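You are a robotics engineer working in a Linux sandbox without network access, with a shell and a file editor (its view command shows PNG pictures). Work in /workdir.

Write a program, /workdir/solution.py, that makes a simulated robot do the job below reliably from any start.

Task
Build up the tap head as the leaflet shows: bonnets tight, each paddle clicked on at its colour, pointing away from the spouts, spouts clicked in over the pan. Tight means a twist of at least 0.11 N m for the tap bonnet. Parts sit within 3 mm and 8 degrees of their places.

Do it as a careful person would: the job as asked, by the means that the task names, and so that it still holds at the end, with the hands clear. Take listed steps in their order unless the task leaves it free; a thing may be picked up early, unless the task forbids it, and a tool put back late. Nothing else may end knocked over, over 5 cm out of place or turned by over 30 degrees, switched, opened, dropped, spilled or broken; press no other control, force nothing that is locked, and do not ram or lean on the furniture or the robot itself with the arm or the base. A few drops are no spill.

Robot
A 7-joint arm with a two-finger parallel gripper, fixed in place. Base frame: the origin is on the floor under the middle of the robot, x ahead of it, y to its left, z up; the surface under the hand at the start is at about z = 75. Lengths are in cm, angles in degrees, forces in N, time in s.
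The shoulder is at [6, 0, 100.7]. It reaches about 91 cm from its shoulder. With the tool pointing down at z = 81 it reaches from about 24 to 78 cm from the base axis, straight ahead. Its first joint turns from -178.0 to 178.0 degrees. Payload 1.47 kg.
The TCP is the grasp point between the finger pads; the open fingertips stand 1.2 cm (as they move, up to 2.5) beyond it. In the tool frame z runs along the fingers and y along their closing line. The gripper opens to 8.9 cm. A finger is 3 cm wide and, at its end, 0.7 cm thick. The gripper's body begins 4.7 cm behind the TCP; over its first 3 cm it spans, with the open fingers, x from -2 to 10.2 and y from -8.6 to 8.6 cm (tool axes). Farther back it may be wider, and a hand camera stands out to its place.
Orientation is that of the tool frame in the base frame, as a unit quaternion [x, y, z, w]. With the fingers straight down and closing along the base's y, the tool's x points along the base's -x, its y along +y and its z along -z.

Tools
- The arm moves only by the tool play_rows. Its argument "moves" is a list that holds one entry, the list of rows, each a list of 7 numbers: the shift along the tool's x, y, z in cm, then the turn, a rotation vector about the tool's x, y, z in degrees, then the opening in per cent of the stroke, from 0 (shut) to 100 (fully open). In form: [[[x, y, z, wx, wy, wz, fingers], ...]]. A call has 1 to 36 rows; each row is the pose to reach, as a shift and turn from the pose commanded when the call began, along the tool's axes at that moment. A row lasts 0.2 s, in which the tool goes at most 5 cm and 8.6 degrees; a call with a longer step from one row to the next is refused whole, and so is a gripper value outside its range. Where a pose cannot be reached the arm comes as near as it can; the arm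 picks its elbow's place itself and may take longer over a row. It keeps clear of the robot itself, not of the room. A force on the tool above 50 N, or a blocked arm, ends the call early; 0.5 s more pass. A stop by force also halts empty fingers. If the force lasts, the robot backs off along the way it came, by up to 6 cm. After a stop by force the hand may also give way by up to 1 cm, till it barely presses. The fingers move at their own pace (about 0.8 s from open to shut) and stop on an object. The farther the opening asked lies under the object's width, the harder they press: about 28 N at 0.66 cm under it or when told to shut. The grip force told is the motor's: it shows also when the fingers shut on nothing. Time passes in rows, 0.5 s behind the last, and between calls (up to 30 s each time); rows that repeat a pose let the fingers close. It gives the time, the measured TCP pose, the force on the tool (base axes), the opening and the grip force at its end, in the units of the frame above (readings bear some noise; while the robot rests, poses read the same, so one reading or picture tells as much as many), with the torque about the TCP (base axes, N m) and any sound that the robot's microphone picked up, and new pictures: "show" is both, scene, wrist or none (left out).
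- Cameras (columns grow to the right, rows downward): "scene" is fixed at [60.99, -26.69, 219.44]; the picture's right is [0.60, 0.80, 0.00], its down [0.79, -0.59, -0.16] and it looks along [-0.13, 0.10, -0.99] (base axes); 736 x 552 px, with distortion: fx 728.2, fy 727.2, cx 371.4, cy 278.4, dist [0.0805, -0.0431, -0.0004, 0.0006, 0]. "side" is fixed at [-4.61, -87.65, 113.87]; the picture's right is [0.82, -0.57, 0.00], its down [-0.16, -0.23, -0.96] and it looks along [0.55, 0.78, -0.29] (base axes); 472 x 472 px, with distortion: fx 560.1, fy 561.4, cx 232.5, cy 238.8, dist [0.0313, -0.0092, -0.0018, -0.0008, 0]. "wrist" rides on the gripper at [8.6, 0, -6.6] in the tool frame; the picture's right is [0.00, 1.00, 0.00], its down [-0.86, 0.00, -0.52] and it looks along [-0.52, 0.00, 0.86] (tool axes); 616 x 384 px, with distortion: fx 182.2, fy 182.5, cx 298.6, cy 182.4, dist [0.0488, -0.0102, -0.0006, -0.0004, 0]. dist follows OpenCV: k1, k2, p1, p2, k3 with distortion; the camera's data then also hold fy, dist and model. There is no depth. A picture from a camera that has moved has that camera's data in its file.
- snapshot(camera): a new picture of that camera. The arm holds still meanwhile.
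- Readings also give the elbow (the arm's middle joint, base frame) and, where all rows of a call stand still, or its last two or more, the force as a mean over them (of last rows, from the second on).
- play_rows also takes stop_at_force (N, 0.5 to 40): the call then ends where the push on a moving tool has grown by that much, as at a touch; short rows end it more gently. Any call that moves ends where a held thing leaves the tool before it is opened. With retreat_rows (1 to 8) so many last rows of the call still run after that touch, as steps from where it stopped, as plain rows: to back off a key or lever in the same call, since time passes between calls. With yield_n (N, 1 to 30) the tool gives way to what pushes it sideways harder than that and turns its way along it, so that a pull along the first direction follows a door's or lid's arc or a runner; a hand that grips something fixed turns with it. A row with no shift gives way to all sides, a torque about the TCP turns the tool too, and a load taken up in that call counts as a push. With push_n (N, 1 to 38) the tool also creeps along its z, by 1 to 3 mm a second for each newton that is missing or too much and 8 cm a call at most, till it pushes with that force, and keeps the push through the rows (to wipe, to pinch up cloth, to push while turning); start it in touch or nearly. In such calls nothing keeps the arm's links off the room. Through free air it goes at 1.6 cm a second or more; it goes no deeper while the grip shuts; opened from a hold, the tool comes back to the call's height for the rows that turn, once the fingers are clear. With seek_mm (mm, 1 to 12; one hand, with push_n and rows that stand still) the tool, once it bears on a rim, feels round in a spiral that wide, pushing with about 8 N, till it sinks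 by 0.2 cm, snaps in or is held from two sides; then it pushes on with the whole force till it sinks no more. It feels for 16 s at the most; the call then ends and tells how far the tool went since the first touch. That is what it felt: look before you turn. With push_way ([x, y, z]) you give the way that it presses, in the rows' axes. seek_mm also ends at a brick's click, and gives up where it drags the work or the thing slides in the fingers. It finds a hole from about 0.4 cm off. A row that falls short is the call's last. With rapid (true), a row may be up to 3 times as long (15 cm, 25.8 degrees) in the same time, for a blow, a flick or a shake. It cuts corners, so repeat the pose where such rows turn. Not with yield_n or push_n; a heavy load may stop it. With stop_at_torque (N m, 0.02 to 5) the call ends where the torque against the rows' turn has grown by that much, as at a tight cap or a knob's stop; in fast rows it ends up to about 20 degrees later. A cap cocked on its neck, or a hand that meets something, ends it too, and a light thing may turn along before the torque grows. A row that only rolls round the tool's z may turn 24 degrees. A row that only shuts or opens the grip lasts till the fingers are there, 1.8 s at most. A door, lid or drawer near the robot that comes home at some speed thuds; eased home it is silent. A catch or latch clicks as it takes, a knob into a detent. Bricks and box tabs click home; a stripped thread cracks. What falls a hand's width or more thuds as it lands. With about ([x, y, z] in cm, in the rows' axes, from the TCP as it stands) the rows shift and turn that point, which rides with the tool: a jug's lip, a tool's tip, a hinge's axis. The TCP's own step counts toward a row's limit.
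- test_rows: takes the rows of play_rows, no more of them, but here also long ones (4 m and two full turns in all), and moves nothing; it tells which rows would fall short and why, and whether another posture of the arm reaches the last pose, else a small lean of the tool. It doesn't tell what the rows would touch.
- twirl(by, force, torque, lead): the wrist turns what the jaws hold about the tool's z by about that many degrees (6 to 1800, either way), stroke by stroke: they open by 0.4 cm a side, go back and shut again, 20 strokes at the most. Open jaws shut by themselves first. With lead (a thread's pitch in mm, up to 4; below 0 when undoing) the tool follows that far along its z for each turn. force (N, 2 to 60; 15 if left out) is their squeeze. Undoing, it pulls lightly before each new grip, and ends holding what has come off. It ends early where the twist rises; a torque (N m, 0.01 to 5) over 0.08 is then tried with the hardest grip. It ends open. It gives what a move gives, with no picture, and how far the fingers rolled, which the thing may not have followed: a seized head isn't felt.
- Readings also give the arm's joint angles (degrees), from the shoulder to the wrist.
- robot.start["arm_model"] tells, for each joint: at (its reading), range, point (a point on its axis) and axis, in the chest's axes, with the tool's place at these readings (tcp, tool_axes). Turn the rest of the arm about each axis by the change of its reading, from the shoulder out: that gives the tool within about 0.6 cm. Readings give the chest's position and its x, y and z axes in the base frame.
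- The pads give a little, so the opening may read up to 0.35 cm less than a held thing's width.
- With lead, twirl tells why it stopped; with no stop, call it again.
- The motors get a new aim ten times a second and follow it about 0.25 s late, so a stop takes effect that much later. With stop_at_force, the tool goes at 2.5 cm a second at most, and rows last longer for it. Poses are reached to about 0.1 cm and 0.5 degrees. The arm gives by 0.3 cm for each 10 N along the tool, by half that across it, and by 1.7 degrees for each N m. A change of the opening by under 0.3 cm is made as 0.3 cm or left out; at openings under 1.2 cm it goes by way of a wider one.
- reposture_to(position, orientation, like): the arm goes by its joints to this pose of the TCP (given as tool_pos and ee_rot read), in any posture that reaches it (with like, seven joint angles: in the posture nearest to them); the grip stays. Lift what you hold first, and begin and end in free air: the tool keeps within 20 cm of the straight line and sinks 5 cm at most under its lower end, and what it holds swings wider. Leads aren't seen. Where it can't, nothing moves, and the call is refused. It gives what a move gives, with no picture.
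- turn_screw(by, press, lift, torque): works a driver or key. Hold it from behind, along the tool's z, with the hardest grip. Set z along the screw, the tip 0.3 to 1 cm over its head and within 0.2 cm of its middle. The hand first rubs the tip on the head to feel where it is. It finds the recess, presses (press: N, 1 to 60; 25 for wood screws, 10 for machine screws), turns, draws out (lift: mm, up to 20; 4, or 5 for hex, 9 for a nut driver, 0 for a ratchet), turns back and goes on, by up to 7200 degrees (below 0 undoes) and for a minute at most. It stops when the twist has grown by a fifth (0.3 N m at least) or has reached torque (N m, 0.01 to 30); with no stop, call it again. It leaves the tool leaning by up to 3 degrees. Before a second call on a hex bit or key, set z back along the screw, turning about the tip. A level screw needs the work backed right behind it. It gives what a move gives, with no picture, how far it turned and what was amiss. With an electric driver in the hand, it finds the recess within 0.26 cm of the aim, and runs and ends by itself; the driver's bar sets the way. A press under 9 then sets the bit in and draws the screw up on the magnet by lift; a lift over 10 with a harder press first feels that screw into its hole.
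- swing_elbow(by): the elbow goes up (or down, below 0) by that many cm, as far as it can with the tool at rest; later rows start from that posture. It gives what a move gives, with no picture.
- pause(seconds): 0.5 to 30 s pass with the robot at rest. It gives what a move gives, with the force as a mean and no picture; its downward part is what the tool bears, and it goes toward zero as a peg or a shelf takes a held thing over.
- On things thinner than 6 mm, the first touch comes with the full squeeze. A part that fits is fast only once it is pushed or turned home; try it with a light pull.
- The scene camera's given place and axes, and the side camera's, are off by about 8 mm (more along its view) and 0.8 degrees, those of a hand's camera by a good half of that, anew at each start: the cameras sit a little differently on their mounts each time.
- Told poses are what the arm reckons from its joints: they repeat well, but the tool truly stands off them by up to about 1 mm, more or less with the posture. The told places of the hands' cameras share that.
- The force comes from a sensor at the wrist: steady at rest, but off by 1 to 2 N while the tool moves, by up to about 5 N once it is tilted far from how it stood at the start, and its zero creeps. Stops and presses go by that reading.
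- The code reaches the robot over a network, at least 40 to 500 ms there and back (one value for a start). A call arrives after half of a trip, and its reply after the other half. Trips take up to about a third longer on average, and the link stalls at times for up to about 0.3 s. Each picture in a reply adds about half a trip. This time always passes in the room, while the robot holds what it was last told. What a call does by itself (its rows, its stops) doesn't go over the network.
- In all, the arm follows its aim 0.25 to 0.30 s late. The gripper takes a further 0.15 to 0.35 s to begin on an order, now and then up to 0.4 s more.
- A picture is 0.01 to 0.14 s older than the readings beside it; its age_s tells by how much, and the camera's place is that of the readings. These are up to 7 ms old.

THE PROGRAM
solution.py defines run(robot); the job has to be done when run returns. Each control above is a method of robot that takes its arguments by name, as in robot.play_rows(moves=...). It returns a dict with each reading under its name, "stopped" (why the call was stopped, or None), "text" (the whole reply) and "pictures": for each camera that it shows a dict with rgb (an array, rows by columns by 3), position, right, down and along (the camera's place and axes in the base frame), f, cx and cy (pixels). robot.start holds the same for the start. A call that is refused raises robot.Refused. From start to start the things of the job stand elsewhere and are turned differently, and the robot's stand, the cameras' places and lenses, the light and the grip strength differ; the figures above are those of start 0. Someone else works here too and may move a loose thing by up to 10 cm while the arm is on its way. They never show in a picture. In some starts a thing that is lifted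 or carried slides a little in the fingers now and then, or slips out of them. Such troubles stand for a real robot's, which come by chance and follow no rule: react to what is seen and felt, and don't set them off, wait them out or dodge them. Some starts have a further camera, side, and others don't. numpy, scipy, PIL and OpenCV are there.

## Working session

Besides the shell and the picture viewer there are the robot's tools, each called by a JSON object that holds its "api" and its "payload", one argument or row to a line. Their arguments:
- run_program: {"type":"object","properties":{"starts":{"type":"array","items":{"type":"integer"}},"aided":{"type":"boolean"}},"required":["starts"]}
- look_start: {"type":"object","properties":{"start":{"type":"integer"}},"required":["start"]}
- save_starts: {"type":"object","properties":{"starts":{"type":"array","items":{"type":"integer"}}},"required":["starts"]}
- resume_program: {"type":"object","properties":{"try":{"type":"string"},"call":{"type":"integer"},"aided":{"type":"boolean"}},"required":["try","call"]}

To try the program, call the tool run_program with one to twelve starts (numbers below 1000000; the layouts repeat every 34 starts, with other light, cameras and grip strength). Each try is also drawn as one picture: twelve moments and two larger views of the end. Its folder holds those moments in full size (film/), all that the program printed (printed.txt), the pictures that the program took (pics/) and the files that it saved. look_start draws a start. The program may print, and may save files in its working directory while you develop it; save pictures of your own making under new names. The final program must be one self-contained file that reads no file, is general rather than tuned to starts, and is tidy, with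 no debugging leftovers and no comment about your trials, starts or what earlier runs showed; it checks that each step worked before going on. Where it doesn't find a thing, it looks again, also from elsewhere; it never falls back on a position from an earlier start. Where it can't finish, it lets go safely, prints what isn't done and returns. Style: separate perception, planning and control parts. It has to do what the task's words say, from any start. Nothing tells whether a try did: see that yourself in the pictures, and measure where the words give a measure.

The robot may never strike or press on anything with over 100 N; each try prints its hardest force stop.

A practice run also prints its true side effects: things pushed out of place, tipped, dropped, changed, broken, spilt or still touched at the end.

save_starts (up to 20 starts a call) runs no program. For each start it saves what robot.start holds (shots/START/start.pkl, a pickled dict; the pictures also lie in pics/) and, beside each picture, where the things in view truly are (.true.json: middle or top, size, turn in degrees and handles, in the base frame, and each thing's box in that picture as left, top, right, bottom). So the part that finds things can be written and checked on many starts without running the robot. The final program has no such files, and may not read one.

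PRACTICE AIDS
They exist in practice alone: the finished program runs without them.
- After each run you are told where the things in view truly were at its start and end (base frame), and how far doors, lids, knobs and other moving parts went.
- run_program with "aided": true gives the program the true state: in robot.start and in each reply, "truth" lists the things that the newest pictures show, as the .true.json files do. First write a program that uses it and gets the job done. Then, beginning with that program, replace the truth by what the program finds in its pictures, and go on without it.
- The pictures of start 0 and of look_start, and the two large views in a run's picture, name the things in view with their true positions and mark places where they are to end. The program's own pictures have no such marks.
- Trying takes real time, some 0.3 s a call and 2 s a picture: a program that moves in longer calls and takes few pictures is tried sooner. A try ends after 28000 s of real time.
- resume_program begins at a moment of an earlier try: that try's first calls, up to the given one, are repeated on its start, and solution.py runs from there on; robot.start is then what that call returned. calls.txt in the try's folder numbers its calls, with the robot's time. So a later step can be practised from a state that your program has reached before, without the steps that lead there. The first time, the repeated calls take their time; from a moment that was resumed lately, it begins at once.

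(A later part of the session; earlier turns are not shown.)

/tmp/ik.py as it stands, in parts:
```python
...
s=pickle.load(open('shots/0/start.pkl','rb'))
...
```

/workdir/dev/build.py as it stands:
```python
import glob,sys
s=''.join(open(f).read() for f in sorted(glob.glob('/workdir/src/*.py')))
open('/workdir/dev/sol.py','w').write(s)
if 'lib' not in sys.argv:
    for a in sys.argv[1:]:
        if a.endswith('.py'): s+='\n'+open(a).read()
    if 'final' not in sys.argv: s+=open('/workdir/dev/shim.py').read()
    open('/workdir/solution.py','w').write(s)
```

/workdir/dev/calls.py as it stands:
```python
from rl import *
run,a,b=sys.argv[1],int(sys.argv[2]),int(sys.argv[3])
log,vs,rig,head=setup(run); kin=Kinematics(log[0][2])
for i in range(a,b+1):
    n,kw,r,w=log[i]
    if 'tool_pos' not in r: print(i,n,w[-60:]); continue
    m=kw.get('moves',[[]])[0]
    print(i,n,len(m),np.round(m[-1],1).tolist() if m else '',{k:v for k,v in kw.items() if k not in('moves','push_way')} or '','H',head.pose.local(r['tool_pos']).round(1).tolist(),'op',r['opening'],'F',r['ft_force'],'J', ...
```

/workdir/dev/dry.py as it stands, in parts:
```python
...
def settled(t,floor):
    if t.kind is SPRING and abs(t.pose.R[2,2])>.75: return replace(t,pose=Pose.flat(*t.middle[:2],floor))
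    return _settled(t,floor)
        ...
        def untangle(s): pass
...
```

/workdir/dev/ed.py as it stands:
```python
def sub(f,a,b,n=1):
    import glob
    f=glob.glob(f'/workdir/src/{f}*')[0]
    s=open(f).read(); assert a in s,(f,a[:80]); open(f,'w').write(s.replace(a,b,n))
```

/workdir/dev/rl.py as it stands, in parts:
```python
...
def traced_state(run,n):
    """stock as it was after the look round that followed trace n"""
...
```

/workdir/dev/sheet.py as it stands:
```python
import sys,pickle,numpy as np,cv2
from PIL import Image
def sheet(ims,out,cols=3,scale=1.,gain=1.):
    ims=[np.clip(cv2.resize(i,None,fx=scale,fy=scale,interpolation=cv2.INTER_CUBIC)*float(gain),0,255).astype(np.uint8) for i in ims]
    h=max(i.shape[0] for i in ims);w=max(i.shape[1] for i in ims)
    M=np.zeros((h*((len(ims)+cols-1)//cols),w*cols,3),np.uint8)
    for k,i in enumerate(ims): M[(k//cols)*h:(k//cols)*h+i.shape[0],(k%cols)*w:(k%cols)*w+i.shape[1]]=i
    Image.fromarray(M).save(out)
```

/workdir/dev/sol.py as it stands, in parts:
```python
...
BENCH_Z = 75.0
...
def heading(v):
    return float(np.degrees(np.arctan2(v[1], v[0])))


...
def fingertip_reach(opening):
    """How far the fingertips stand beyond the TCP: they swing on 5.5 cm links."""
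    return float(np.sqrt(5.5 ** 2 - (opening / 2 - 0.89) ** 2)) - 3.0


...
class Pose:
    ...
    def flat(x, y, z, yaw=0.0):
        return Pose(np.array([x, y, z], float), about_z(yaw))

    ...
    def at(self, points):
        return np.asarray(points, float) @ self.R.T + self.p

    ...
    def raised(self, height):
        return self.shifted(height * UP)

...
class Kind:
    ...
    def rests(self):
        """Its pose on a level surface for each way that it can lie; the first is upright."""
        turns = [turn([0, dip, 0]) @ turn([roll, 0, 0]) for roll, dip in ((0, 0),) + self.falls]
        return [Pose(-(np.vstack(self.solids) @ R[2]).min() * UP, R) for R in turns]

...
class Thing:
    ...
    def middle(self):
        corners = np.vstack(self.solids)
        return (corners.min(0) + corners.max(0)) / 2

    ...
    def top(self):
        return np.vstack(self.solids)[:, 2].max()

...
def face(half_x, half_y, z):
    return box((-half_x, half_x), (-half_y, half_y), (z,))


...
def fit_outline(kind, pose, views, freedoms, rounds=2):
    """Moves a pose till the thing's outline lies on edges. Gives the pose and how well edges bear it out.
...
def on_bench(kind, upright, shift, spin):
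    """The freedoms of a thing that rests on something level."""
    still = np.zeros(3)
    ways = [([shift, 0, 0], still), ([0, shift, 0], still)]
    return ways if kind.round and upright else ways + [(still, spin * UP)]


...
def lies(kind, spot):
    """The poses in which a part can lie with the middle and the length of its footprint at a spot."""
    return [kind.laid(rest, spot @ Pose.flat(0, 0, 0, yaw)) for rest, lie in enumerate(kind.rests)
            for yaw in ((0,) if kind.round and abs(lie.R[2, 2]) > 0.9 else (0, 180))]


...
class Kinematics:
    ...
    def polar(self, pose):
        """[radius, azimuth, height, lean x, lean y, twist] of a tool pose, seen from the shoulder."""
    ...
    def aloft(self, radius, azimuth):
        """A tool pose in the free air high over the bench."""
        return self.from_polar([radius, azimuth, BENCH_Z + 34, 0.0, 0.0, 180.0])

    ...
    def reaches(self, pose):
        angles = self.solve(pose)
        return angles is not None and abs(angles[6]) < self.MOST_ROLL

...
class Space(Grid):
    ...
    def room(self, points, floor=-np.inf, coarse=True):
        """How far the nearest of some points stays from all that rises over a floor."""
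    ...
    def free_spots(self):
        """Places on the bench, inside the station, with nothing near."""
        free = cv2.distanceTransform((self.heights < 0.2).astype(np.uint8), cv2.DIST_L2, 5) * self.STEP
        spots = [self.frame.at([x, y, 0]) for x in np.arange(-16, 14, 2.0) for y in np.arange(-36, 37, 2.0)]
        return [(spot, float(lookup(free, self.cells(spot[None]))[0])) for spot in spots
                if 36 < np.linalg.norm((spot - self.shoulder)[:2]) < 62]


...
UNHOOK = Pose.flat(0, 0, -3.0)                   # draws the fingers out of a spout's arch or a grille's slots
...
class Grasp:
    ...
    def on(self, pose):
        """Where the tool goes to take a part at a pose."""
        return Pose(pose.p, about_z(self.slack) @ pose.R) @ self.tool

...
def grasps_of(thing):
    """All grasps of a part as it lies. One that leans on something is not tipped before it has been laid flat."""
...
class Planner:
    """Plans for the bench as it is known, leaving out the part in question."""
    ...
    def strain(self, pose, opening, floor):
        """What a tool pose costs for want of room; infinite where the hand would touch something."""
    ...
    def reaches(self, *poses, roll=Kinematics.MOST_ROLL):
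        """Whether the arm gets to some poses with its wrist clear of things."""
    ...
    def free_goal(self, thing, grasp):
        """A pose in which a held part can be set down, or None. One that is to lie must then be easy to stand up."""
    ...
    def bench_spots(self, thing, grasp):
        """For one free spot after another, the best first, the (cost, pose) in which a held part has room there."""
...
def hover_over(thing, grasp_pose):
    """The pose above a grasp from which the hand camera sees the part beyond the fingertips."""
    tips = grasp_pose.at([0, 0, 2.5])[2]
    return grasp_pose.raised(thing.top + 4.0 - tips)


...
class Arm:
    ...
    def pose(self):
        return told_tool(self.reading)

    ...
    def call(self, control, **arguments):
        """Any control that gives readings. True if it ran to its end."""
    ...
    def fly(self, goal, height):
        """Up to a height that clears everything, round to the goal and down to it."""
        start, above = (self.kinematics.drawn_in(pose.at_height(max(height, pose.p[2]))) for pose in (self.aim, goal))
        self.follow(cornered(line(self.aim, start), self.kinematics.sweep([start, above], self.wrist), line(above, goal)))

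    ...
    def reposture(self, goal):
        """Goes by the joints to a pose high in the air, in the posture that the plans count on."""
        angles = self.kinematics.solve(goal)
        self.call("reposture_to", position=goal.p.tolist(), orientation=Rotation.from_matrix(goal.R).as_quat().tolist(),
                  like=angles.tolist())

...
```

```bash
cd /workdir && cp -r src dev/src_ctx12
cat > /tmp/e.py <<'E'
from ed import sub
sub('05','''    @property
    def unrolled(self):
        """Its pose; a round one is turned about its axis as it is in its kind's rests."""
        return self.pose @ Pose.flat(0, 0, 0, heading(self.pose.R[2]) - 90) if self.kind.round else self.pose
''','''    @property
    def on_end(self):
        """Whether it stands on its foot or on its top."""
        return abs(self.pose.R[2, 2]) > 0.9

    @property
    def unrolled(self):
        """Its pose; a round one that lies is turned about its axis as it is in its kind's rests."""
        lies_round = self.kind.round and not self.on_end
        return self.pose @ Pose.flat(0, 0, 0, heading(self.pose.R[2]) - 90) if lies_round else self.pose
''')
sub('25','def on_bench(kind, upright, shift, spin):','def on_bench(kind, on_end, shift, spin):')
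sub('25','kind.round and upright else','kind.round and on_end else')
sub('30','on_bench(kind, thing.upright, shift, spin)','on_bench(kind, thing.on_end, shift, spin)')
sub('30','on_bench(thing.kind, thing.upright, shift, spin)','on_bench(thing.kind, thing.on_end, shift, spin)')
sub('33','''        resting.pose, resting.support = fit_outline(kind, resting.pose, views, on_bench(kind, False, 0.5 * size, 8 * size))
''','''        freedoms = on_bench(kind, resting.on_end, 0.5 * size, 8 * size)
        resting.pose, resting.support = fit_outline(kind, resting.pose, views, freedoms)
''')
sub('33','''    return replace(best, pose=best.unrolled)
''','''    if kind.round:                               # its turn about its own axis does not show, and is kept as it was
        drift = best.pose.R.T @ thing.pose.R
        best.pose = best.pose @ Pose.flat(0, 0, 0, heading([drift[0, 0] + drift[1, 1], drift[1, 0] - drift[0, 1]]))
    return replace(best, pose=best.unrolled)
''')
E
dev/py /tmp/e.py; grep -n "on_bench(" src/*; dev/py dev/calls.py 035_start224 300 345 j 2>&1 | cut -c1-200 | head -60
```

```text
src/25_fit.py:89:def on_bench(kind, on_end, shift, spin):
src/25_fit.py:106:    pose, support = fit_outline(thing.kind, thing.pose, [view], on_bench(thing.kind, True, 0.08, 0.3), 1)
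src/30_bench.py:158:            thing.pose, thing.support = fit_outline(kind, guess, seen, on_bench(kind, thing.on_end, shift, spin))
src/30_bench.py:429:            rack.pose, _ = fit_outline(RACK, rack.pose, views, on_bench(RACK, True, shift, 3.0))
src/30_bench.py:433:            thing.pose, _ = fit_outline(thing.kind, thing.pose, views, on_bench(thing.kind, thing.on_end, shift, spin))
src/33_stray.py:89:        freedoms = on_bench(kind, resting.on_end, 0.5 * size, 8 * size)
300 play_rows 5 [9.1, 0.0, 2.2, -0.3, -28.9, -2.2, 53.4]  H [-17.1, 4.0, 8.1] op 4.72 F [-0.5, 0.6, 0.3] J [37, 2, 38, 144, -48, 27, -86]  nnet>fetch>move_aside>take>travel>follow>play>call
301 snapshot >_do_some>persist>fit>seat_bonnet>fetch>move_aside>take>look
302 play_rows 36 [-0.1, -0.5, 4.1, -43.5, 0.1, -98.0, 53.4] {'stop_at_force': 4.0} H [-15.9, 3.1, 5.1] op 4.72 F [-0.6, 0.5, 0.0] J [-27, 81, 86, 141, -89, 56, -176]  >move_aside>take>close_in>feel><g
303 play_rows 14 [0.9, -0.6, 1.2, -16.9, 0.0, -38.1, 53.4] {'stop_at_force': 4.0} H [-15.9, 3.1, 5.1] op 4.72 F [-0.5, 0.7, 0.0] J [-27, 80, 86, 141, -89, 56, -176]  >move_aside>take>close_in>feel><ge
304 play_rows 3 [0.0, 0.0, 0.0, 0.0, 0.0, 0.0, 24.1]  H [-15.9, 3.1, 5.1] op 2.12 F [-0.5, 0.9, 0.2] J [-27, 80, 86, 141, -89, 56, -176]  nnet>fetch>move_aside>take>grip>set_grip>play>call
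305 play_rows 3 [0.0, 0.0, 0.0, 0.0, 0.0, 0.0, 32.9]  H [-15.9, 3.1, 5.1] op 2.92 F [-0.6, 0.8, 0.0] J [-27, 80, 86, 141, -89, 56, -176]  me>persist>free_the_hand>let_go>set_grip>play>call
306 play_rows 3 [-1.6, -0.0, -3.7, 0.0, 0.0, 0.0, 32.9]  H [-15.9, 3.2, 9.1] op 2.92 F [-0.4, 0.7, 0.2] J [-27, 95, 96, 141, -90, 74, -176]  persist>free_the_hand>let_go>rise>follow>play>call
307 swing_elbow 0  {'by': 25} H [-15.9, 3.1, 9.0] op 2.92 F [-0.4, 0.5, 0.1] J [-27, 95, 96, 141, -90, 74, -176]  >trace>travel>untangle>fly>follow>raise_elbow>call
308 play_rows 27 [-11.1, -1.5, -20.1, 22.5, 4.8, 152.6, 32.9]  H [-13.6, 4.3, 32.0] op 2.92 F [-0.3, 0.5, 0.3] J [-19, 40, 111, 106, -36, 83, -38]  persist>trace>travel>untangle>fly>follow>play>call
309 swing_elbow 0  {'by': 25} H [-13.6, 4.3, 31.9] op 2.92 F [-0.4, 0.4, 0.1] J [-46, 14, 121, 109, -9, 73, -58]  >trace>travel>untangle>fly>follow>raise_elbow>call
310 play_rows 10 [0.7, 1.1, -2.0, -1.0, -7.5, 65.9, 32.9]  H [-12.6, 4.8, 34.0] op 2.92 F [-0.4, 0.5, 0.4] J [-48, -1, 117, 96, 0, 83, 0]  persist>trace>travel>untangle>fly>follow>play>call
311 swing_elbow 0  {'by': 25} H [-12.6, 4.8, 34.0] op 2.92 F [-0.3, 0.4, -0.1] J [-48, 0, 117, 96, 0, 83, 0]  un>run>_do_some>persist>trace>travel>untangle>call
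312 reposture_to 0  {'position': [22.82967381847866, 44.92914221303054, 109.0], 'orientation': [0.8218353052421672, 0.569725136410106, 0.0, 0.0], 'like': [69.45365296411049, 0.435307778973632, -1.3866
313 swing_elbow 0  {'by': 25} H [-12.5, 4.7, 34.0] op 2.92 F [-0.1, 0.4, 0.0] J [-67, -1, 136, 96, 1, 83, -1]  _some>persist>trace>travel>follow>raise_elbow>call
314 play_rows 7 [-5.8, 2.4, 23.5, -3.3, 14.8, 24.3, 32.9]  H [-16.9, 0.1, 10.6] op 2.92 F [-0.2, 0.4, 0.3] J [-73, 8, 139, 148, -24, 25, 42]  run>_do_some>persist>trace>travel>follow>play>call
315 play_rows 3 [0.0, 0.0, 0.0, 0.0, 0.0, 0.0, 100.0]  H [-16.9, 0.1, 10.6] op 8.88 F [-0.3, 0.2, 0.4] J [-73, 8, 139, 148, -24, 25, 42]  n>_do_some>persist>trace>travel>set_grip>play>call
316 snapshot run>run>_do_some>persist>trace>look
317 swing_elbow 0  {'by': 25} H [-16.8, 0.1, 10.6] op 8.88 F [-0.4, 0.5, 0.3] J [-73, 8, 139, 148, -24, 25, 42]  >trace>travel>untangle>fly>follow>raise_elbow>call
318 play_rows 11 [11.3, -2.1, -21.2, 2.6, -14.9, -20.9, 100.0]  H [-11.4, 2.2, 34.0] op 8.88 F [-0.1, 0.3, 0.1] J [-65, -1, 131, 96, 0, 83, 0]  persist>trace>travel>untangle>fly>follow>play>call
319 swing_elbow 0  {'by': 25} H [-11.4, 2.2, 33.9] op 8.88 F [-0.1, 0.3, 0.2] J [-65, -1, 131, 96, 0, 83, 0]  un>run>_do_some>persist>trace>travel>untangle>call
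320 reposture_to 0  {'position': [25.381239181776607, 43.888767267997075, 109.0], 'orientation': [0.837849673157526, 0.5459010214222235, 0.0, 0.0], 'like': [66.16404677375289, 0.4353077789736482, -1.3
321 swing_elbow 0  {'by': 25} H [-11.5, 2.1, 34.0] op 8.88 F [-0.3, 0.4, 0.1] J [-65, -1, 131, 96, 0, 83, 0]  _some>persist>trace>travel>follow>raise_elbow>call
322 play_rows 7 [-17.4, -4.8, 15.1, 1.0, 10.3, -8.8, 100.0]  H [-29.4, 0.3, 18.9] op 8.88 F [-0.3, 0.5, 0.1] J [-73, 46, 150, 158, -27, 56, 22]  run>_do_some>persist>trace>travel>follow>play>call
323 snapshot run>run>_do_some>persist>trace>look
324 swing_elbow 0  {'by': 25} H [-29.4, 0.3, 18.9] op 8.88 F [-0.4, 0.6, 0.3] J [-87, 41, 163, 158, -15, 52, 12]  >trace>travel>untangle>fly>follow>raise_elbow>call
325 play_rows 11 [19.5, -0.1, -11.8, -0.1, -10.4, -0.1, 100.0]  H [-14.6, 8.8, 34.0] op 8.88 F [0.4, 0.4, 0.2] J [-65, -1, 140, 96, 1, 84, 0]  persist>trace>travel>untangle>fly>follow>play>call
326 swing_elbow 0  {'by': 25} H [-14.6, 8.8, 34.0] op 8.88 F [0.0, 0.4, 0.2] J [-65, -1, 140, 96, 1, 83, 0]  un>run>_do_some>persist>trace>travel>untangle>call
327 reposture_to 0  {'position': [18.400285380341565, 46.3479287523012, 109.0], 'orientation': [0.7932678022239555, 0.6088728881751718, 0.0, 0.0], 'like': [75.00763113004795, 0.4353077789736225, -1.38
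328 swing_elbow 0  {'by': 25} H [-14.6, 8.8, 34.0] op 8.88 F [-0.3, 0.2, 0.3] J [-65, -1, 139, 96, 1, 84, 0]  _some>persist>trace>travel>follow>raise_elbow>call
329 play_rows 5 [-6.3, 1.3, 15.1, -0.3, 10.3, 1.7, 100.0]  H [-19.5, 4.6, 18.9] op 8.88 F [-0.2, 0.5, 0.3] J [-68, 19, 143, 140, -16, 46, 13]  run>_do_some>persist>trace>travel>follow>play>call
330 snapshot run>run>_do_some>persist>trace>look
331 swing_elbow 0  {'by': 25} H [-19.5, 4.5, 18.9] op 8.88 F [-0.2, 0.5, 0.2] J [-90, 16, 164, 140, -6, 45, 5]  >trace>travel>untangle>fly>follow>raise_elbow>call
332 play_rows 8 [8.9, 0.0, -13.8, -0.0, -10.1, -0.1, 100.0]  H [-14.0, 7.6, 34.0] op 8.88 F [-0.2, 0.4, 0.3] J [-72, 0, 146, 97, 0, 83, 0]  persist>trace>travel>untangle>fly>follow>play>call
333 swing_elbow 0  {'by': 25} H [-14.0, 7.6, 34.0] op 8.88 F [-0.4, 0.5, 0.3] J [-72, 0, 146, 97, 0, 83, 0]  un>run>_do_some>persist>trace>travel>untangle>call
334 reposture_to 0  {'position': [19.768957407151717, 45.959781782560675, 109.0], 'orientation': [0.8022037187176939, 0.597050411335176, 0.0, 0.0], 'like': [73.30941058540085, 0.43530777897358597, -1.
335 swing_elbow 0  {'by': 25} H [-14.0, 7.6, 34.0] op 8.88 F [-0.1, 0.7, 0.1] J [-72, -1, 145, 96, 0, 84, 0]  _some>persist>trace>travel>follow>raise_elbow>call
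336 play_rows 8 [-15.3, 15.5, 15.1, -1.8, 9.8, 25.2, 100.0]  H [-20.2, -13.3, 19.0] op 8.88 F [0.0, 0.3, 0.2] J [-93, 33, 143, 149, -26, 51, 20]  run>_do_some>persist>trace>travel>follow>play>call
337 snapshot run>run>_do_some>persist>trace>look
338 swing_elbow 0  {'by': 25} H [-20.2, -13.3, 18.9] op 8.88 F [-0.1, 0.7, 0.4] J [-118, 28, 166, 150, -9, 47, 7]  _round>survey>untangle>fly>follow>raise_elbow>call
339 play_rows 9 [14.3, -0.0, -12.8, -0.3, -9.9, 0.1, 100.0]  H [-8.3, -12.7, 34.0] op 8.88 F [-0.1, 0.6, 0.2] J [-95, 0, 143, 96, 0, 83, 0]  st>look_round>survey>untangle>fly>follow>play>call
340 swing_elbow 0  {'by': 25} H [-8.3, -12.7, 34.0] op 8.88 F [-0.1, 0.5, 0.2] J [-95, 0, 143, 96, 0, 83, 0]  n>_do_some>persist>look_round>survey>untangle>call
341 reposture_to 0  {'position': [38.12380496836082, 35.63695694048147, 109.0], 'orientation': [0.9136340268877314, 0.40653765497541317, 0.0, 0.0], 'like': [47.96657207915143, 0.43530777897365136, -1.
342 swing_elbow 0  {'by': 25} H [-8.3, -12.7, 34.0] op 8.88 F [-0.1, 0.6, 0.3] J [-95, 0, 143, 96, 0, 83, 0]  sist>look_round>survey>fly>follow>raise_elbow>call
343 play_rows 9 [5.3, 27.5, 16.6, -6.2, 24.4, 26.8, 100.0]  H [-1.7, -40.0, 17.4] op 8.88 F [-0.3, 0.3, 0.3] J [-118, -18, 137, 117, 25, 27, -18]  ome>persist>look_round>survey>fly>follow>play>call
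344 snapshot run>run>_do_some>persist>look_round>survey>look
345 swing_elbow 0  {'by': 25} H [-1.6, -39.9, 17.4] op 8.88 F [-0.6, 0.2, 0.3] J [-138, -14, 158, 118, 10, 25, -7]  _round>survey>untangle>fly>follow>raise_elbow>call
```

```bash
cd /workdir && cat > /tmp/e.py <<'E'
from ed import sub
sub('70','''        It goes to where the upper arm can stand upright, since there the shoulder unwinds with the tool nearly still.
        """
        for _ in range(5 if self.tangled else 0):
            goal = self.kinematics.aloft(48.0, self.kinematics.polar(self.pose)[1])
            with suppress(Trouble):
                self.fly(goal, BENCH_Z + 27)
            with suppress(Trouble):
                self.call("swing_elbow", by=25)
                if self.pose.p[2] > BENCH_Z + 24:
                    return self.reposture(goal)
''','''        It goes to where the upper arm can stand upright, since there the shoulder unwinds with the tool nearly still,
        and from there by its joints to a pose nearby for which the upper arm has to lean.
        """
        for radius in (41.0, 55.0, 38.0, 41.0):
            if not self.tangled:
                return
            azimuth = self.kinematics.polar(self.pose)[1]
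            with suppress(Trouble):
                self.fly(self.kinematics.aloft(48.0, azimuth), BENCH_Z + 27)
            with suppress(Trouble):
                self.call("swing_elbow", by=25)
                if self.pose.p[2] > BENCH_Z + 24:
                    self.reposture(self.kinematics.aloft(radius, azimuth))
''')
E
dev/py /tmp/e.py
cat > dev/exp.py <<'E'
def experiment(job, steps):
    arm = job.arm
    print('before', np.round(arm.reading['joint angles']), arm.tangled)
    arm.untangle()
    print('after', np.round(arm.reading['joint angles']), arm.tangled)
E
echo "035_start224|fitting the bonnet" > dev/resume.txt; python dev/build.py dev/resume.py dev/exp.py; ls runs | tail -8; ls runs/035_start224 | head -20; grep -n "" runs/035_start224/calls.txt | sed -n 338,342p | cut -c1-150
```

```text
034_start222
034_start223
035_start224
035_start225
035_start226
035_start227
035_start228
035_start229
calib.pkl
calls.txt
film
film.png
log.pkl
out.txt
pics
printed.txt
solution.py
trace_0109.pkl
trace_0149.pkl
trace_0190.pkl
trace_0274.pkl
trace_0337.pkl
trace_0641.pkl
trace_0768.pkl
338:338 667.1 s swing_elbow
339:339 669.6 s play_rows
340:340 670.7 s swing_elbow
341:341 674.4 s reposture_to
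342:342 675.5 s swing_elbow
```

{"api": "resume_program", "payload": {
  "try": "035_start224",
  "call": 337
}}

```text
start 224: the program ran to its end; ended at 670 s after 4 calls; force stops 0; side effects: none; picture: runs/036_start224/film.png
truly, at the start (base frame, cm): drip pan middle [2.5, 46.9, 76.0], turned -44.0 degrees; drip grille middle [30.7, 22.5, 76.6], turned -43.0 degrees; tap plunger middle [-1.2, 58.6, 77.3], turned 59.0 degrees; tap spring middle [42.8, 51.8, 75.7], turned 9.0 degrees; tap plunger middle [16.7, 69.3, 77.3], turned 118.0 degrees; tap spring middle [-5.6, 70.8, 75.7], turned 59.0 degrees; tap plunger middle [25.3, 65.4, 77.3], turned -146.0 degrees; tap spring middle [27.7, 41.3, 76.3], turned 49.0 degrees; tap bonnet middle [-9.5, 64.6, 75.9], turned -175.0 degrees; red tap paddle middle [49.6, 12.5, 76.0], turned -42.0 degrees; spout middle [38.8, 25.2, 79.3], turned 15.0 degrees; tap bonnet middle [11.4, 70.3, 75.9], turned -34.0 degrees; yellow tap paddle middle [66.0, 22.2, 76.0], turned 40.0 degrees; spout middle [44.6, 26.7, 79.3], turned 15.0 degrees; tap bonnet middle [21.6, 77.4, 75.9], turned -87.0 degrees; blue tap paddle middle [56.2, 39.4, 76.0], turned 86.0 degrees
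truly, at the end (base frame, cm): drip pan middle [27.8, 43.3, 76.6], turned -46.0 degrees; drip grille middle [27.7, 43.3, 77.6], turned 134.0 degrees; tap plunger middle [-1.2, 58.6, 77.3], turned 59.0 degrees; tap spring middle [42.8, 51.8, 75.7], turned 9.0 degrees; tap plunger middle [16.7, 69.3, 77.3], turned 118.0 degrees; tap spring middle [-5.6, 70.8, 75.7], turned 59.0 degrees; tap plunger middle [25.3, 65.4, 77.3], turned -146.0 degrees; tap spring middle [18.8, 37.0, 75.7], turned 80.0 degrees; tap bonnet middle [21.3, 41.7, 75.9], turned -92.0 degrees; red tap paddle middle [49.6, 12.5, 76.0], turned -42.0 degrees; spout middle [38.8, 25.2, 79.3], turned 15.0 degrees; tap bonnet middle [11.4, 70.3, 75.9], turned -34.0 degrees; yellow tap paddle middle [66.0, 22.2, 76.0], turned 40.0 degrees; spout middle [44.6, 26.7, 79.3], turned 15.0 degrees; tap bonnet middle [21.6, 77.4, 75.9], turned -87.0 degrees; blue tap paddle middle [56.2, 39.4, 76.0], turned 86.0 degrees
real 3 cpu 1 | [4] after [ 46. -13.   2. 111.   0.  82.  -0.] False
```

```bash
cd /workdir && python dev/build.py lib; cat dev/why.py; grep -nE "While|traced|took|drop" runs/035_start225/out.txt | cut -c1-170 | head -50
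```

```text
from rl import *
from collections import Counter
for a in sys.argv[1:]:
    run,n=a.split(':'); st,kin,f,wit,vs,d=traced_state(run,int(n))
    print(run,n,f.name,f.rest,st.head.pose.local(f.middle).round(1),'bottom',round(f.bottom,2),'up',f.pose.R[2].round(2),'r',np.linalg.norm((f.middle-kin.shoulder)[:2]).round())
    pl=Planner(kin,st,f); c=Counter()
    for g in grasps_of(f):
        pose=g.on(f.pose)
        if not kin.may_reach(pose): c['mayreach',g.hold.width]+=1; continue
        tips = pose.at(face(1.5, g.hold.width / 2, fingertip_reach(g.hold.width)))[:, 2].min()
        s=pl.strain(pose,g.opening,tips+.3)
        if not np.isfinite(s): c['strain',g.hold.width]+=1; continue
        if not pl.reaches(pose,hover_over(f,pose)): c['reach',g.hold.width]+=1; continue
        c['ok',g.hold.width]+=1
    print('  ',dict(c))
    for g in islice(pl.grasps(f),3): print('  ',g.hold.width,round(g.cost,1), pl.free_goal(f,g) is not None, 'tips',round(g.rest[2,2],1))
4:[49]   took spring 1 0 1.37 22.3 [ 41.  14.  78.  -0.   0. 347.]
7:[67]   took spring 1 0 1.41 18.4 [ 41.  18.  78.   0.  -0. 154.]
11:[85] While fitting the pan: the pan is not where it was
17:[116]   took pan 0 0 5.6 25.7 [ 42.  54.  78.   0.  -0. 222.]
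27:[140]   took grille 0 0 0.61 25.5 [ 24.  -0.  79.   0.  -0. 184.]
28:[145] While fitting the grille: INJECTED drop at [-21.  18.  11.]
29:[157]   traced grille [36. 27. 85.] -> (array([36.1, 26.9, 78. ]), 61, 0.44) true ([35.9, 27.0, 77.9], 64)
33:[181] While fitting the grille: the grille cannot be got at
34:[191]   traced grille [36. 27. 78.] -> (array([36.1, 26.9, 78.2]), 61, 0.46) true ([35.9, 27.0, 77.9], 64)
38:[216] While fitting the grille: the grille cannot be got at
39:[228]   traced grille [36. 27. 78.] -> (array([36.1, 27. , 78. ]), 62, 0.45) true ([35.9, 27.0, 77.9], 64)
43:[255] While fitting the grille: the grille cannot be got at
44:[267]   traced grille [36. 27. 78.] -> (array([36.1, 26.8, 77.9]), 61, 0.46) true ([35.9, 27.0, 77.9], 64)
51:[297]   took grille 1 1 0.65 25.7 [40. 45. 81.  0.  0. 91.]
57:[314]   took grille 1 1 0.61 25.3 [ 45.  57.  80.   0.   0. 116.]
63:[331]   took grille 1 1 0.61 25.2 [ 34.  43.  80.   0.   0. 116.]
69:[348]   took grille 1 1 0.61 25.1 [ 45.  56.  80.   0.   0. 117.]
72:[360] While fitting the grille: the grille cannot be got at
73:[370]   traced grille [34. 24. 77.] -> (array([33.3, 23.5, 77.3]), 71, 0.46) true ([32.9, 23.5, 77.3], 69)
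77:[397] While fitting the grille: the grille cannot be got at
81:[406]   took bonnet 0 0 3.12 25.7 [ 58.  48.  78.  -0.   0. 186.]
82:[411] While fitting the bonnet of the red valve: INJECTED drop at [-21.  22.  11.]
83:[422]   traced bonnet [36. 32. 85.] -> (array([37.2, 32.6, 75.8]), 107, 0.34) true ([38.3, 39.5, 75.9], 0)
85:[448] While fitting the bonnet of the red valve: the bonnet is not where it was
86:[458]   traced bonnet [38. 33. 76.] -> (array([37.2, 32.2, 76.5]), 72, 0.29) true ([38.3, 39.5, 75.9], 0)
88:[482] While fitting the bonnet of the red valve: the bonnet is not where it was
89:[492]   traced bonnet [38. 32. 76.] -> (array([37.5, 32.4, 75.9]), 180, 0.23) true ([38.3, 39.5, 75.9], 0)
92:[521]   took bonnet 0 0 3.12 25.5 [ 51.  51.  78.   0.   0. 179.]
101:[554]   took bonnet 0 0 3.19 26.0 [ 68.  39.  78.  -0.  -0. 182.]
102:[559] While fitting the bonnet of the yellow valve: INJECTED drop at [-21.  30.  10.]
103:[572]   traced bonnet [38. 32. 76.] -> (array([42.6, 36.4, 75.9]), 0, 0.54) true ([42.7, 36.3, 75.9], 0)
104:[580]   traced bonnet [33. 42. 84.] -> (array([32.8, 41.6, 75.9]), 0, 0.06) true ([42.7, 36.3, 75.9], 0)
107:[610]   took bonnet 0 0 3.19 25.7 [ 52.  44.  78.  -0.   0. 109.]
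115:[636] While fitting the bonnet of the blue valve: no bonnet is in sight
116:[647]   traced bonnet [33. 42. 84.] -> (array([53.9, 34. , 77.5]), 64, 0.32) true ([55.5, 19.5, 81.9], 0)
118:[671] While fitting the bonnet of the blue valve: the bonnet is not where it was
119:[681]   traced bonnet [54. 34. 77.] -> (array([54.6, 30.5, 76.9]), 0, 0.13) true ([55.5, 19.5, 81.9], 0)
120:[703] While fitting the bonnet of the blue valve: no bonnet is in sight
121:[713]   traced bonnet [54. 34. 77.] -> (array([55.6, 30.1, 77.6]), 90, 0.23) true ([55.5, 19.5, 81.9], 0)
122:[735] While fitting the bonnet of the blue valve: no bonnet is in sight
123:[745]   traced bonnet [54. 34. 77.] -> (array([55.2, 32.7, 75.4]), 7, 0.2) true ([55.5, 19.5, 81.9], 0)
124:[768] While fitting the bonnet of the blue valve: no bonnet is in sight
125:[778]   traced bonnet [54. 34. 77.] -> (array([36.4, 32.8, 76.4]), 112, 0.26) true ([55.5, 19.5, 81.9], 0)
126:[802] While fitting the bonnet of the blue valve: no bonnet is in sight
128:[810] While tightening the bonnet of the blue valve: the bonnet could not be gripped
129:[821]   traced bonnet [54. 34. 77.] -> (array([55.1, 30.7, 76.9]), 0, 0.18) true ([55.5, 19.5, 81.9], 0)
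130:[847] While tightening the bonnet of the blue valve: the bonnet could not be gripped
131:[858]   traced bonnet [54. 34. 77.] -> (array([55.2, 30.7, 76.9]), 0, 0.2) true ([55.5, 19.5, 81.9], 0)
132:[884] While tightening the bonnet of the blue valve: the bonnet could not be gripped
133:[895]   traced bonnet [54. 34. 77.] -> (array([37.3, 31.3, 77.9]), 119, 0.35) true ([55.5, 19.5, 81.9], 0)
```

```bash
cd /workdir && cat > /tmp/w.py <<'E'
from rl import *
st,kin,f,wit,vs,d=traced_state('035_start225',370)
print(f.rest,f.pose.R[2].round(2), f.middle.round(1))
flat=f.settled(BENCH_Z).pose
print('lean',np.degrees(np.arccos(flat.R[2]@f.pose.R[2])))
pl=Planner(kin,st,f)
for g in grasps_of(f):
    pose=g.on(f.pose)
    tips = pose.at(face(1.5, g.hold.width / 2, fingertip_reach(g.hold.width)))[:, 2].min()
    print(g.hold.tip_to, round(g.cost,1), 'strain',round(pl.strain(pose,g.opening,tips+.3),1), 'reach',pl.reaches(pose),pl.reaches(hover_over(f,pose)), kin.polar(pose).round(), pl.free_goal(f,g) is not None)
print([ (s[0].round()[:2],round(s[1],1)) for s in pl.space.free_spots() if s[1]>5][:40])
E
dev/py /tmp/w.py
```

```text
1 [-0.94 -0.    0.33] [33.3 23.5 77.3]
lean 0.11972632995373421
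-4 0.0 strain 0.2 reach True True [ 35.  45.  79. -57. -25. 114.] False
-4 0.5 strain 0.2 reach True True [ 35.  45.  79. -57. -25. 114.] False
None 4.0 strain 0.1 reach True True [ 35.  44.  80.   0.   0. 115.] False
None 4.4 strain 0.1 reach True True [ 35.  44.  80.   0.   0. 115.] False
None 5.2 strain 0.1 reach True True [ 35.  44.  80.   0.   0. 115.] False
None 5.6 strain 0.1 reach True True [ 35.  44.  80.   0.   0. 115.] False
[(array([34., 27.]), 5.3), (array([34., 29.]), 6.7), (array([34., 31.]), 6.4), (array([34., 33.]), 6.1), (array([ 41., -19.]), 5.0), (array([ 61., -25.]), 6.0), (array([61., -7.]), 5.0), (array([ 63., -11.]), 5.6), (array([63., -9.]), 5.0)]
```

```bash
cd /workdir && cat >> /tmp/w.py <<'E'
g=grasps_of(f)[0]
n=0
for goals in pl.bench_spots(f,g):
    n+=1
    for cost,pose in goals[:20]:
        t=pose@g.tool
        print(n,pose.p.round(),round(pose.yaw),round(pl.strain(t,1.4,np.inf),1),pl.reaches(t),pl.reaches(t.raised(6)),pl.reaches((t@UNHOOK).raised(4)),kin.polar(t).round())
    if n>8:break
print(n, len([s for s in pl.space.free_spots() if s[1]>3]))
import matplotlib
E
dev/py /tmp/w.py 2>&1 | tail -30 | cut -c1-200
```

```text
1 [-0.94 -0.    0.33] [33.3 23.5 77.3]
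lean 0.11972632995373421
-4 0.0 strain 0.2 reach True True [ 35.  45.  79. -57. -25. 114.] False
-4 0.5 strain 0.2 reach True True [ 35.  45.  79. -57. -25. 114.] False
None 4.0 strain 0.1 reach True True [ 35.  44.  80.   0.   0. 115.] False
None 4.4 strain 0.1 reach True True [ 35.  44.  80.   0.   0. 115.] False
None 5.2 strain 0.1 reach True True [ 35.  44.  80.   0.   0. 115.] False
None 5.6 strain 0.1 reach True True [ 35.  44.  80.   0.   0. 115.] False
[(array([34., 27.]), 5.3), (array([34., 29.]), 6.7), (array([34., 31.]), 6.4), (array([34., 33.]), 6.1), (array([ 41., -19.]), 5.0), (array([ 61., -25.]), 6.0), (array([61., -7.]), 5.0), (array([ 63.,
1 [63. -1. 75.] 179 inf True True True [ 57.  -1.  80.  -0.   4. 180.]
1 77
Traceback (most recent call last):
  File "/tmp/w.py", line 21, in <module>
    import matplotlib
ModuleNotFoundError: No module named 'matplotlib'
```

```bash
cd /workdir && cat > /tmp/e.py <<'E'
from ed import sub
sub('55','''        """For one free spot after another, the best first, the (cost, pose) in which a held part has room there."""
''','''        """For one free spot after another, the best first, the (cost, pose) in which a held part has room there.

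        If there is no room elsewhere, a part may be tipped over where it lies.
        """
''')
sub('55','''        for _, spot in sorted(spots, key=lambda entry: entry[0])[::3]:
''','''        for _, spot in sorted(spots, key=lambda entry: entry[0])[::3]:
''')
sub('55','''            if goals:
                yield goals

''','''            if goals:
                yield goals
        if grasp.hold.tip_to is not None:
            spot = thing.spot(BENCH_Z)
            yield [(0.0, spot @ Pose(foot, grasp.rest))]

''')
E
dev/py /tmp/e.py; python dev/build.py lib; dev/py /tmp/w.py 2>&1 | tail -16 | cut -c1-200
```

```text
1 [-0.94 -0.    0.33] [33.3 23.5 77.3]
lean 0.11972632995373421
-4 0.0 strain 0.2 reach True True [ 35.  45.  79. -57. -25. 114.] True
-4 0.5 strain 0.2 reach True True [ 35.  45.  79. -57. -25. 114.] True
None 4.0 strain 0.1 reach True True [ 35.  44.  80.   0.   0. 115.] False
None 4.4 strain 0.1 reach True True [ 35.  44.  80.   0.   0. 115.] False
None 5.2 strain 0.1 reach True True [ 35.  44.  80.   0.   0. 115.] False
None 5.6 strain 0.1 reach True True [ 35.  44.  80.   0.   0. 115.] False
[(array([34., 27.]), 5.3), (array([34., 29.]), 6.7), (array([34., 31.]), 6.4), (array([34., 33.]), 6.1), (array([ 41., -19.]), 5.0), (array([ 61., -25.]), 6.0), (array([61., -7.]), 5.0), (array([ 63.,
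1 [63. -1. 75.] 179 inf True True True [ 57.  -1.  80.  -0.   4. 180.]
2 [33. 23. 75.] 159 0.1 True True True [ 36.  41.  80.   4.   2. 118.]
2 77
Traceback (most recent call last):
  File "/tmp/w.py", line 21, in <module>
    import matplotlib
ModuleNotFoundError: No module named 'matplotlib'
```

```bash
cd /workdir && cat > /tmp/e.py <<'E'
from ed import sub
sub('55','''        if grasp.hold.tip_to is not None:
            spot = thing.spot(BENCH_Z)
            yield [(0.0, spot @ Pose(foot, grasp.rest))]
''','''        own = thing.spot(BENCH_Z)
        if grasp.hold.tip_to is not None and self.space.room(own.at(points + foot), BENCH_Z) > 0.8:
            yield [(0.0, own @ Pose(foot, grasp.rest))]
''')
E
dev/py /tmp/e.py; python dev/build.py lib; dev/py /tmp/w.py 2>&1 | tail -16 | cut -c1-100 | head -5; time dev/py dev/dry.py 2>&1 | tail -12 | cut -c1-200; cat dev/inject.py
```

```text
1 [-0.94 -0.    0.33] [33.3 23.5 77.3]
lean 0.11972632995373421
-4 0.0 strain 0.2 reach True True [ 35.  45.  79. -57. -25. 114.] True
-4 0.5 strain 0.2 reach True True [ 35.  45.  79. -57. -25. 114.] True
None 4.0 strain 0.1 reach True True [ 35.  44.  80.   0.   0. 115.] False
[30, 31] missing
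022_start141 L5 (stage blue paddle[15, -20])
018_start112 L10 (stage spring[-3, 31]1)
018_start113 L11 (stage spring[-15, 11]1) | (stage spring[-22, 16]1)
028_start187 L17 (stage yellow paddle[1, -31])
028_start189 L19 (stage spring[-9, 31]1)
017_start92 L24 (stage spring[-15, -8]1) | (stage spring[-20, 4]1)
017_start96 L28 (stage spring[-7, 15]1) | (stage spring[-20, 14]1)

# ---- dev: deliberate drops, to test the recovery ----
_ODDS = dict(pan=.3, grille=.3, plunger=.3, spring=.2, bonnet=.2, paddle=.3, spout=.1)
_rng = None; _count = {}
_carry = Handler.carry
def _dropping(self, pose, height):
    global _rng
    _rng = _rng or np.random.default_rng(int(1e4 * abs(self.stock.head.pose.p[0] * 977)) % 99991)
    name = self.part.kind.name; fitting = pose.p[2] > 75.4
    if fitting and not self.arm.job.failures and _rng.random() < _ODDS[name]:
        load = [skin(replace(self.part, pose=self.grasp.tool.inverse()).solids, 1.5)]
        path = self.planner().route(self.arm.aim, (pose @ self.grasp.tool).raised(height), self.arm.wrist, self.arm.opening, load)
        far = np.cumsum([0] + [np.linalg.norm(a.p - b.p) + 0.3 for a, b in zip(path, path[1:])])
        k = int(np.searchsorted(far, max(0, 1.4 * _rng.random() - .4) * far[-1]))
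        if k: self.arm.follow(path[:k])
        self.arm.grip = self.arm.opening + 1.2; self.arm.follow(path[k:k + 5] + [path[min(k + 4, len(path) - 1)]] * 2); self.arm.set_grip(self.arm.grip); self.arm.set_grip(self.arm.grip)
        self.holding = lambda: (self.__dict__.pop('holding'), False)[1]
        raise Trouble(f'INJECTED drop at {self.stock.head.pose.local(self.arm.pose.p).round()}')
    return _carry(self, pose, height)
Handler.carry = _dropping
_init = Job.__init__
def _init2(self, robot): _init(self, robot); self.arm.job = self
Job.__init__ = _init2
Job.TRIES = 6
real	2m42.930s
user	5m18.525s
sys	0m2.796s
```

```bash
cd /workdir && cat dev/build.py dev/shim.py; grep -n "DEV" src/* | cut -c1-140
```

```text
import glob,sys
s=''.join(open(f).read() for f in sorted(glob.glob('/workdir/src/*.py')))
open('/workdir/dev/sol.py','w').write(s)
if 'lib' not in sys.argv:
    for a in sys.argv[1:]:
        if a.endswith('.py'): s+='\n'+open(a).read()
    if 'final' not in sys.argv: s+=open('/workdir/dev/shim.py').read()
    open('/workdir/solution.py','w').write(s)


# ---- development recorder (not part of the final program) ----
import pickle as _pickle, time as _time, traceback as _tb, sys as _sys
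class _Recorder:
    def __init__(self, robot):
        self._r = robot; self.start = robot.start; self.Refused = robot.Refused
        self.log = [("start", {}, self._pack(robot.start), "")]
    def _pack(self, r):
        r = dict(r)
        r["pictures"] = {c: {**p, "rgb": cv2.imencode(".png", np.asarray(p["rgb"]))[1]} for c, p in (r.get("pictures") or {}).items()}
        return r
    def __getattr__(self, name):
        def call(**kw):
            r = getattr(self._r, name)(**kw)
            where = ">".join(f.name for f in _tb.extract_stack()[:-1] if f.filename.endswith("solution.py"))
            self.log.append((name, kw, self._pack(r), where))
            return r
        return call
_run = run
def run(robot):
    rec = _Recorder(robot); t = _time.time()
    import builtins, io
    lines = []; real = builtins.print
    def quiet(*a, **k):
        s = io.StringIO(); real(*a, file=s, **k); lines.append(f"[{len(rec.log)-1}] " + s.getvalue())
    builtins.print = quiet
    try:
        _run(rec)
    except SystemExit:
        pass
    finally:
        builtins.print = real
        _pickle.dump(rec.log, open("log.pkl", "wb")); open("out.txt", "w").write("".join(lines))
        print("real", round(_time.time() - t), "cpu", round(_time.process_time()), "|", lines[-1][:200] if lines else "")
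def DEV_dump(hands, part, views, changes, found):
    th = lambda t: t and (t.kind.name, t.pose.p, t.pose.R, t.colour, t.support)
    rec = hands.arm.robot; n = len(rec.log) - 1; rig = hands.arm.rig
    snaps = [i for i, e in enumerate(rec.log) if e[0] == 'snapshot'][-len(views):] if views else []
    olds = [(o.told.p, o.told.R, np.asarray(o.picture)) for o in hands.retaken[-4:]]
    _pickle.dump(dict(part=th(part), snaps=snaps, changes=[(255 * c).astype(np.uint8) for c in changes], found=th(found), olds=olds,
                      things=[th(t) for t in hands.stock.things], rig=[rig.error.p, rig.error.R, rig.mount.p, rig.mount.R, rig.wood, rig.white]), open(f'trace_{n:04d}.pkl', 'wb'))
    T = [t for i in snaps for t in rec.log[i][2].get('truth') or [] if part.kind.name in t['name'] and part.colour in t['name']]
    t = min(T, key=lambda t: np.linalg.norm(t['centre'] - (found or part).middle), default=None)
    print('  traced', part.name, part.middle.round(), '->', found and (found.middle.round(1), round(float(np.degrees(np.arccos(np.clip(found.pose.R[2, 2], -1, 1))))), round(found.support, 2)), 'true', t and (t['centre'], t['tilt']))
src/25_fit.py:112:            print("   ends", round(support, 2), round(float(edges.mean(0).max()), 2))  # DEV
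src/35_check.py:65:    print("  fitted", part.name, round(seen.support, 2), part.pose.local(seen.pose.p).round(2), round(wrap(seen.pose.yaw 
src/80_job.py:137:        DEV_dump(self, part, views, changes, found)  # DEV
src/80_job.py:146:        print("  seen", thing.name, round(support, 2), (thing.pose.p - before.p).round(2)[:2], thing.pose.p.round(2))  # D
src/80_job.py:193:            print("  met", round(self.short_of(goal), 2))  # DEV
src/80_job.py:200:        print("  took", thing.name, thing.rest, HOLDS[thing.kind][thing.rest].index(hold), self.arm.opening, self.arm.read
src/80_job.py:213:        print("  load", round(load, 2))  # DEV
src/80_job.py:248:                print("  down", touched, round(before, 2))  # DEV
src/80_job.py:251:                    print("  seek", (self.arm.pose.p - seat.p).round(2), str(self.arm.reading["stopped"])[:70])  # DEV
src/80_job.py:504:            print("  pressed", self.arm.sounds, self.arm.pose.local(part.pose.p).round(2), self.arm.reading["ft_force"])  
src/80_job.py:506:            print("  eased", self.arm.pose.local(part.pose.p).round(2), self.arm.reading["ft_force"])  # DEV
src/80_job.py:518:        print("  top", round(self.hands.short_of(pose), 2))  # DEV
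src/80_job.py:538:        print("  rolled", round(turned), self.arm.reading["stopped"], (self.arm.pose.p - grip.p).round(2))  # DEV
src/80_job.py:541:            print("  twirled", round(turned), self.arm.reading["stopped"], (self.arm.pose.p - grip.p).round(2))  # DEV
src/80_job.py:617:        print(what)  # DEV
src/80_job.py:629:                isinstance(trouble, Trouble) or print(__import__("traceback").format_exc())  # DEV
```

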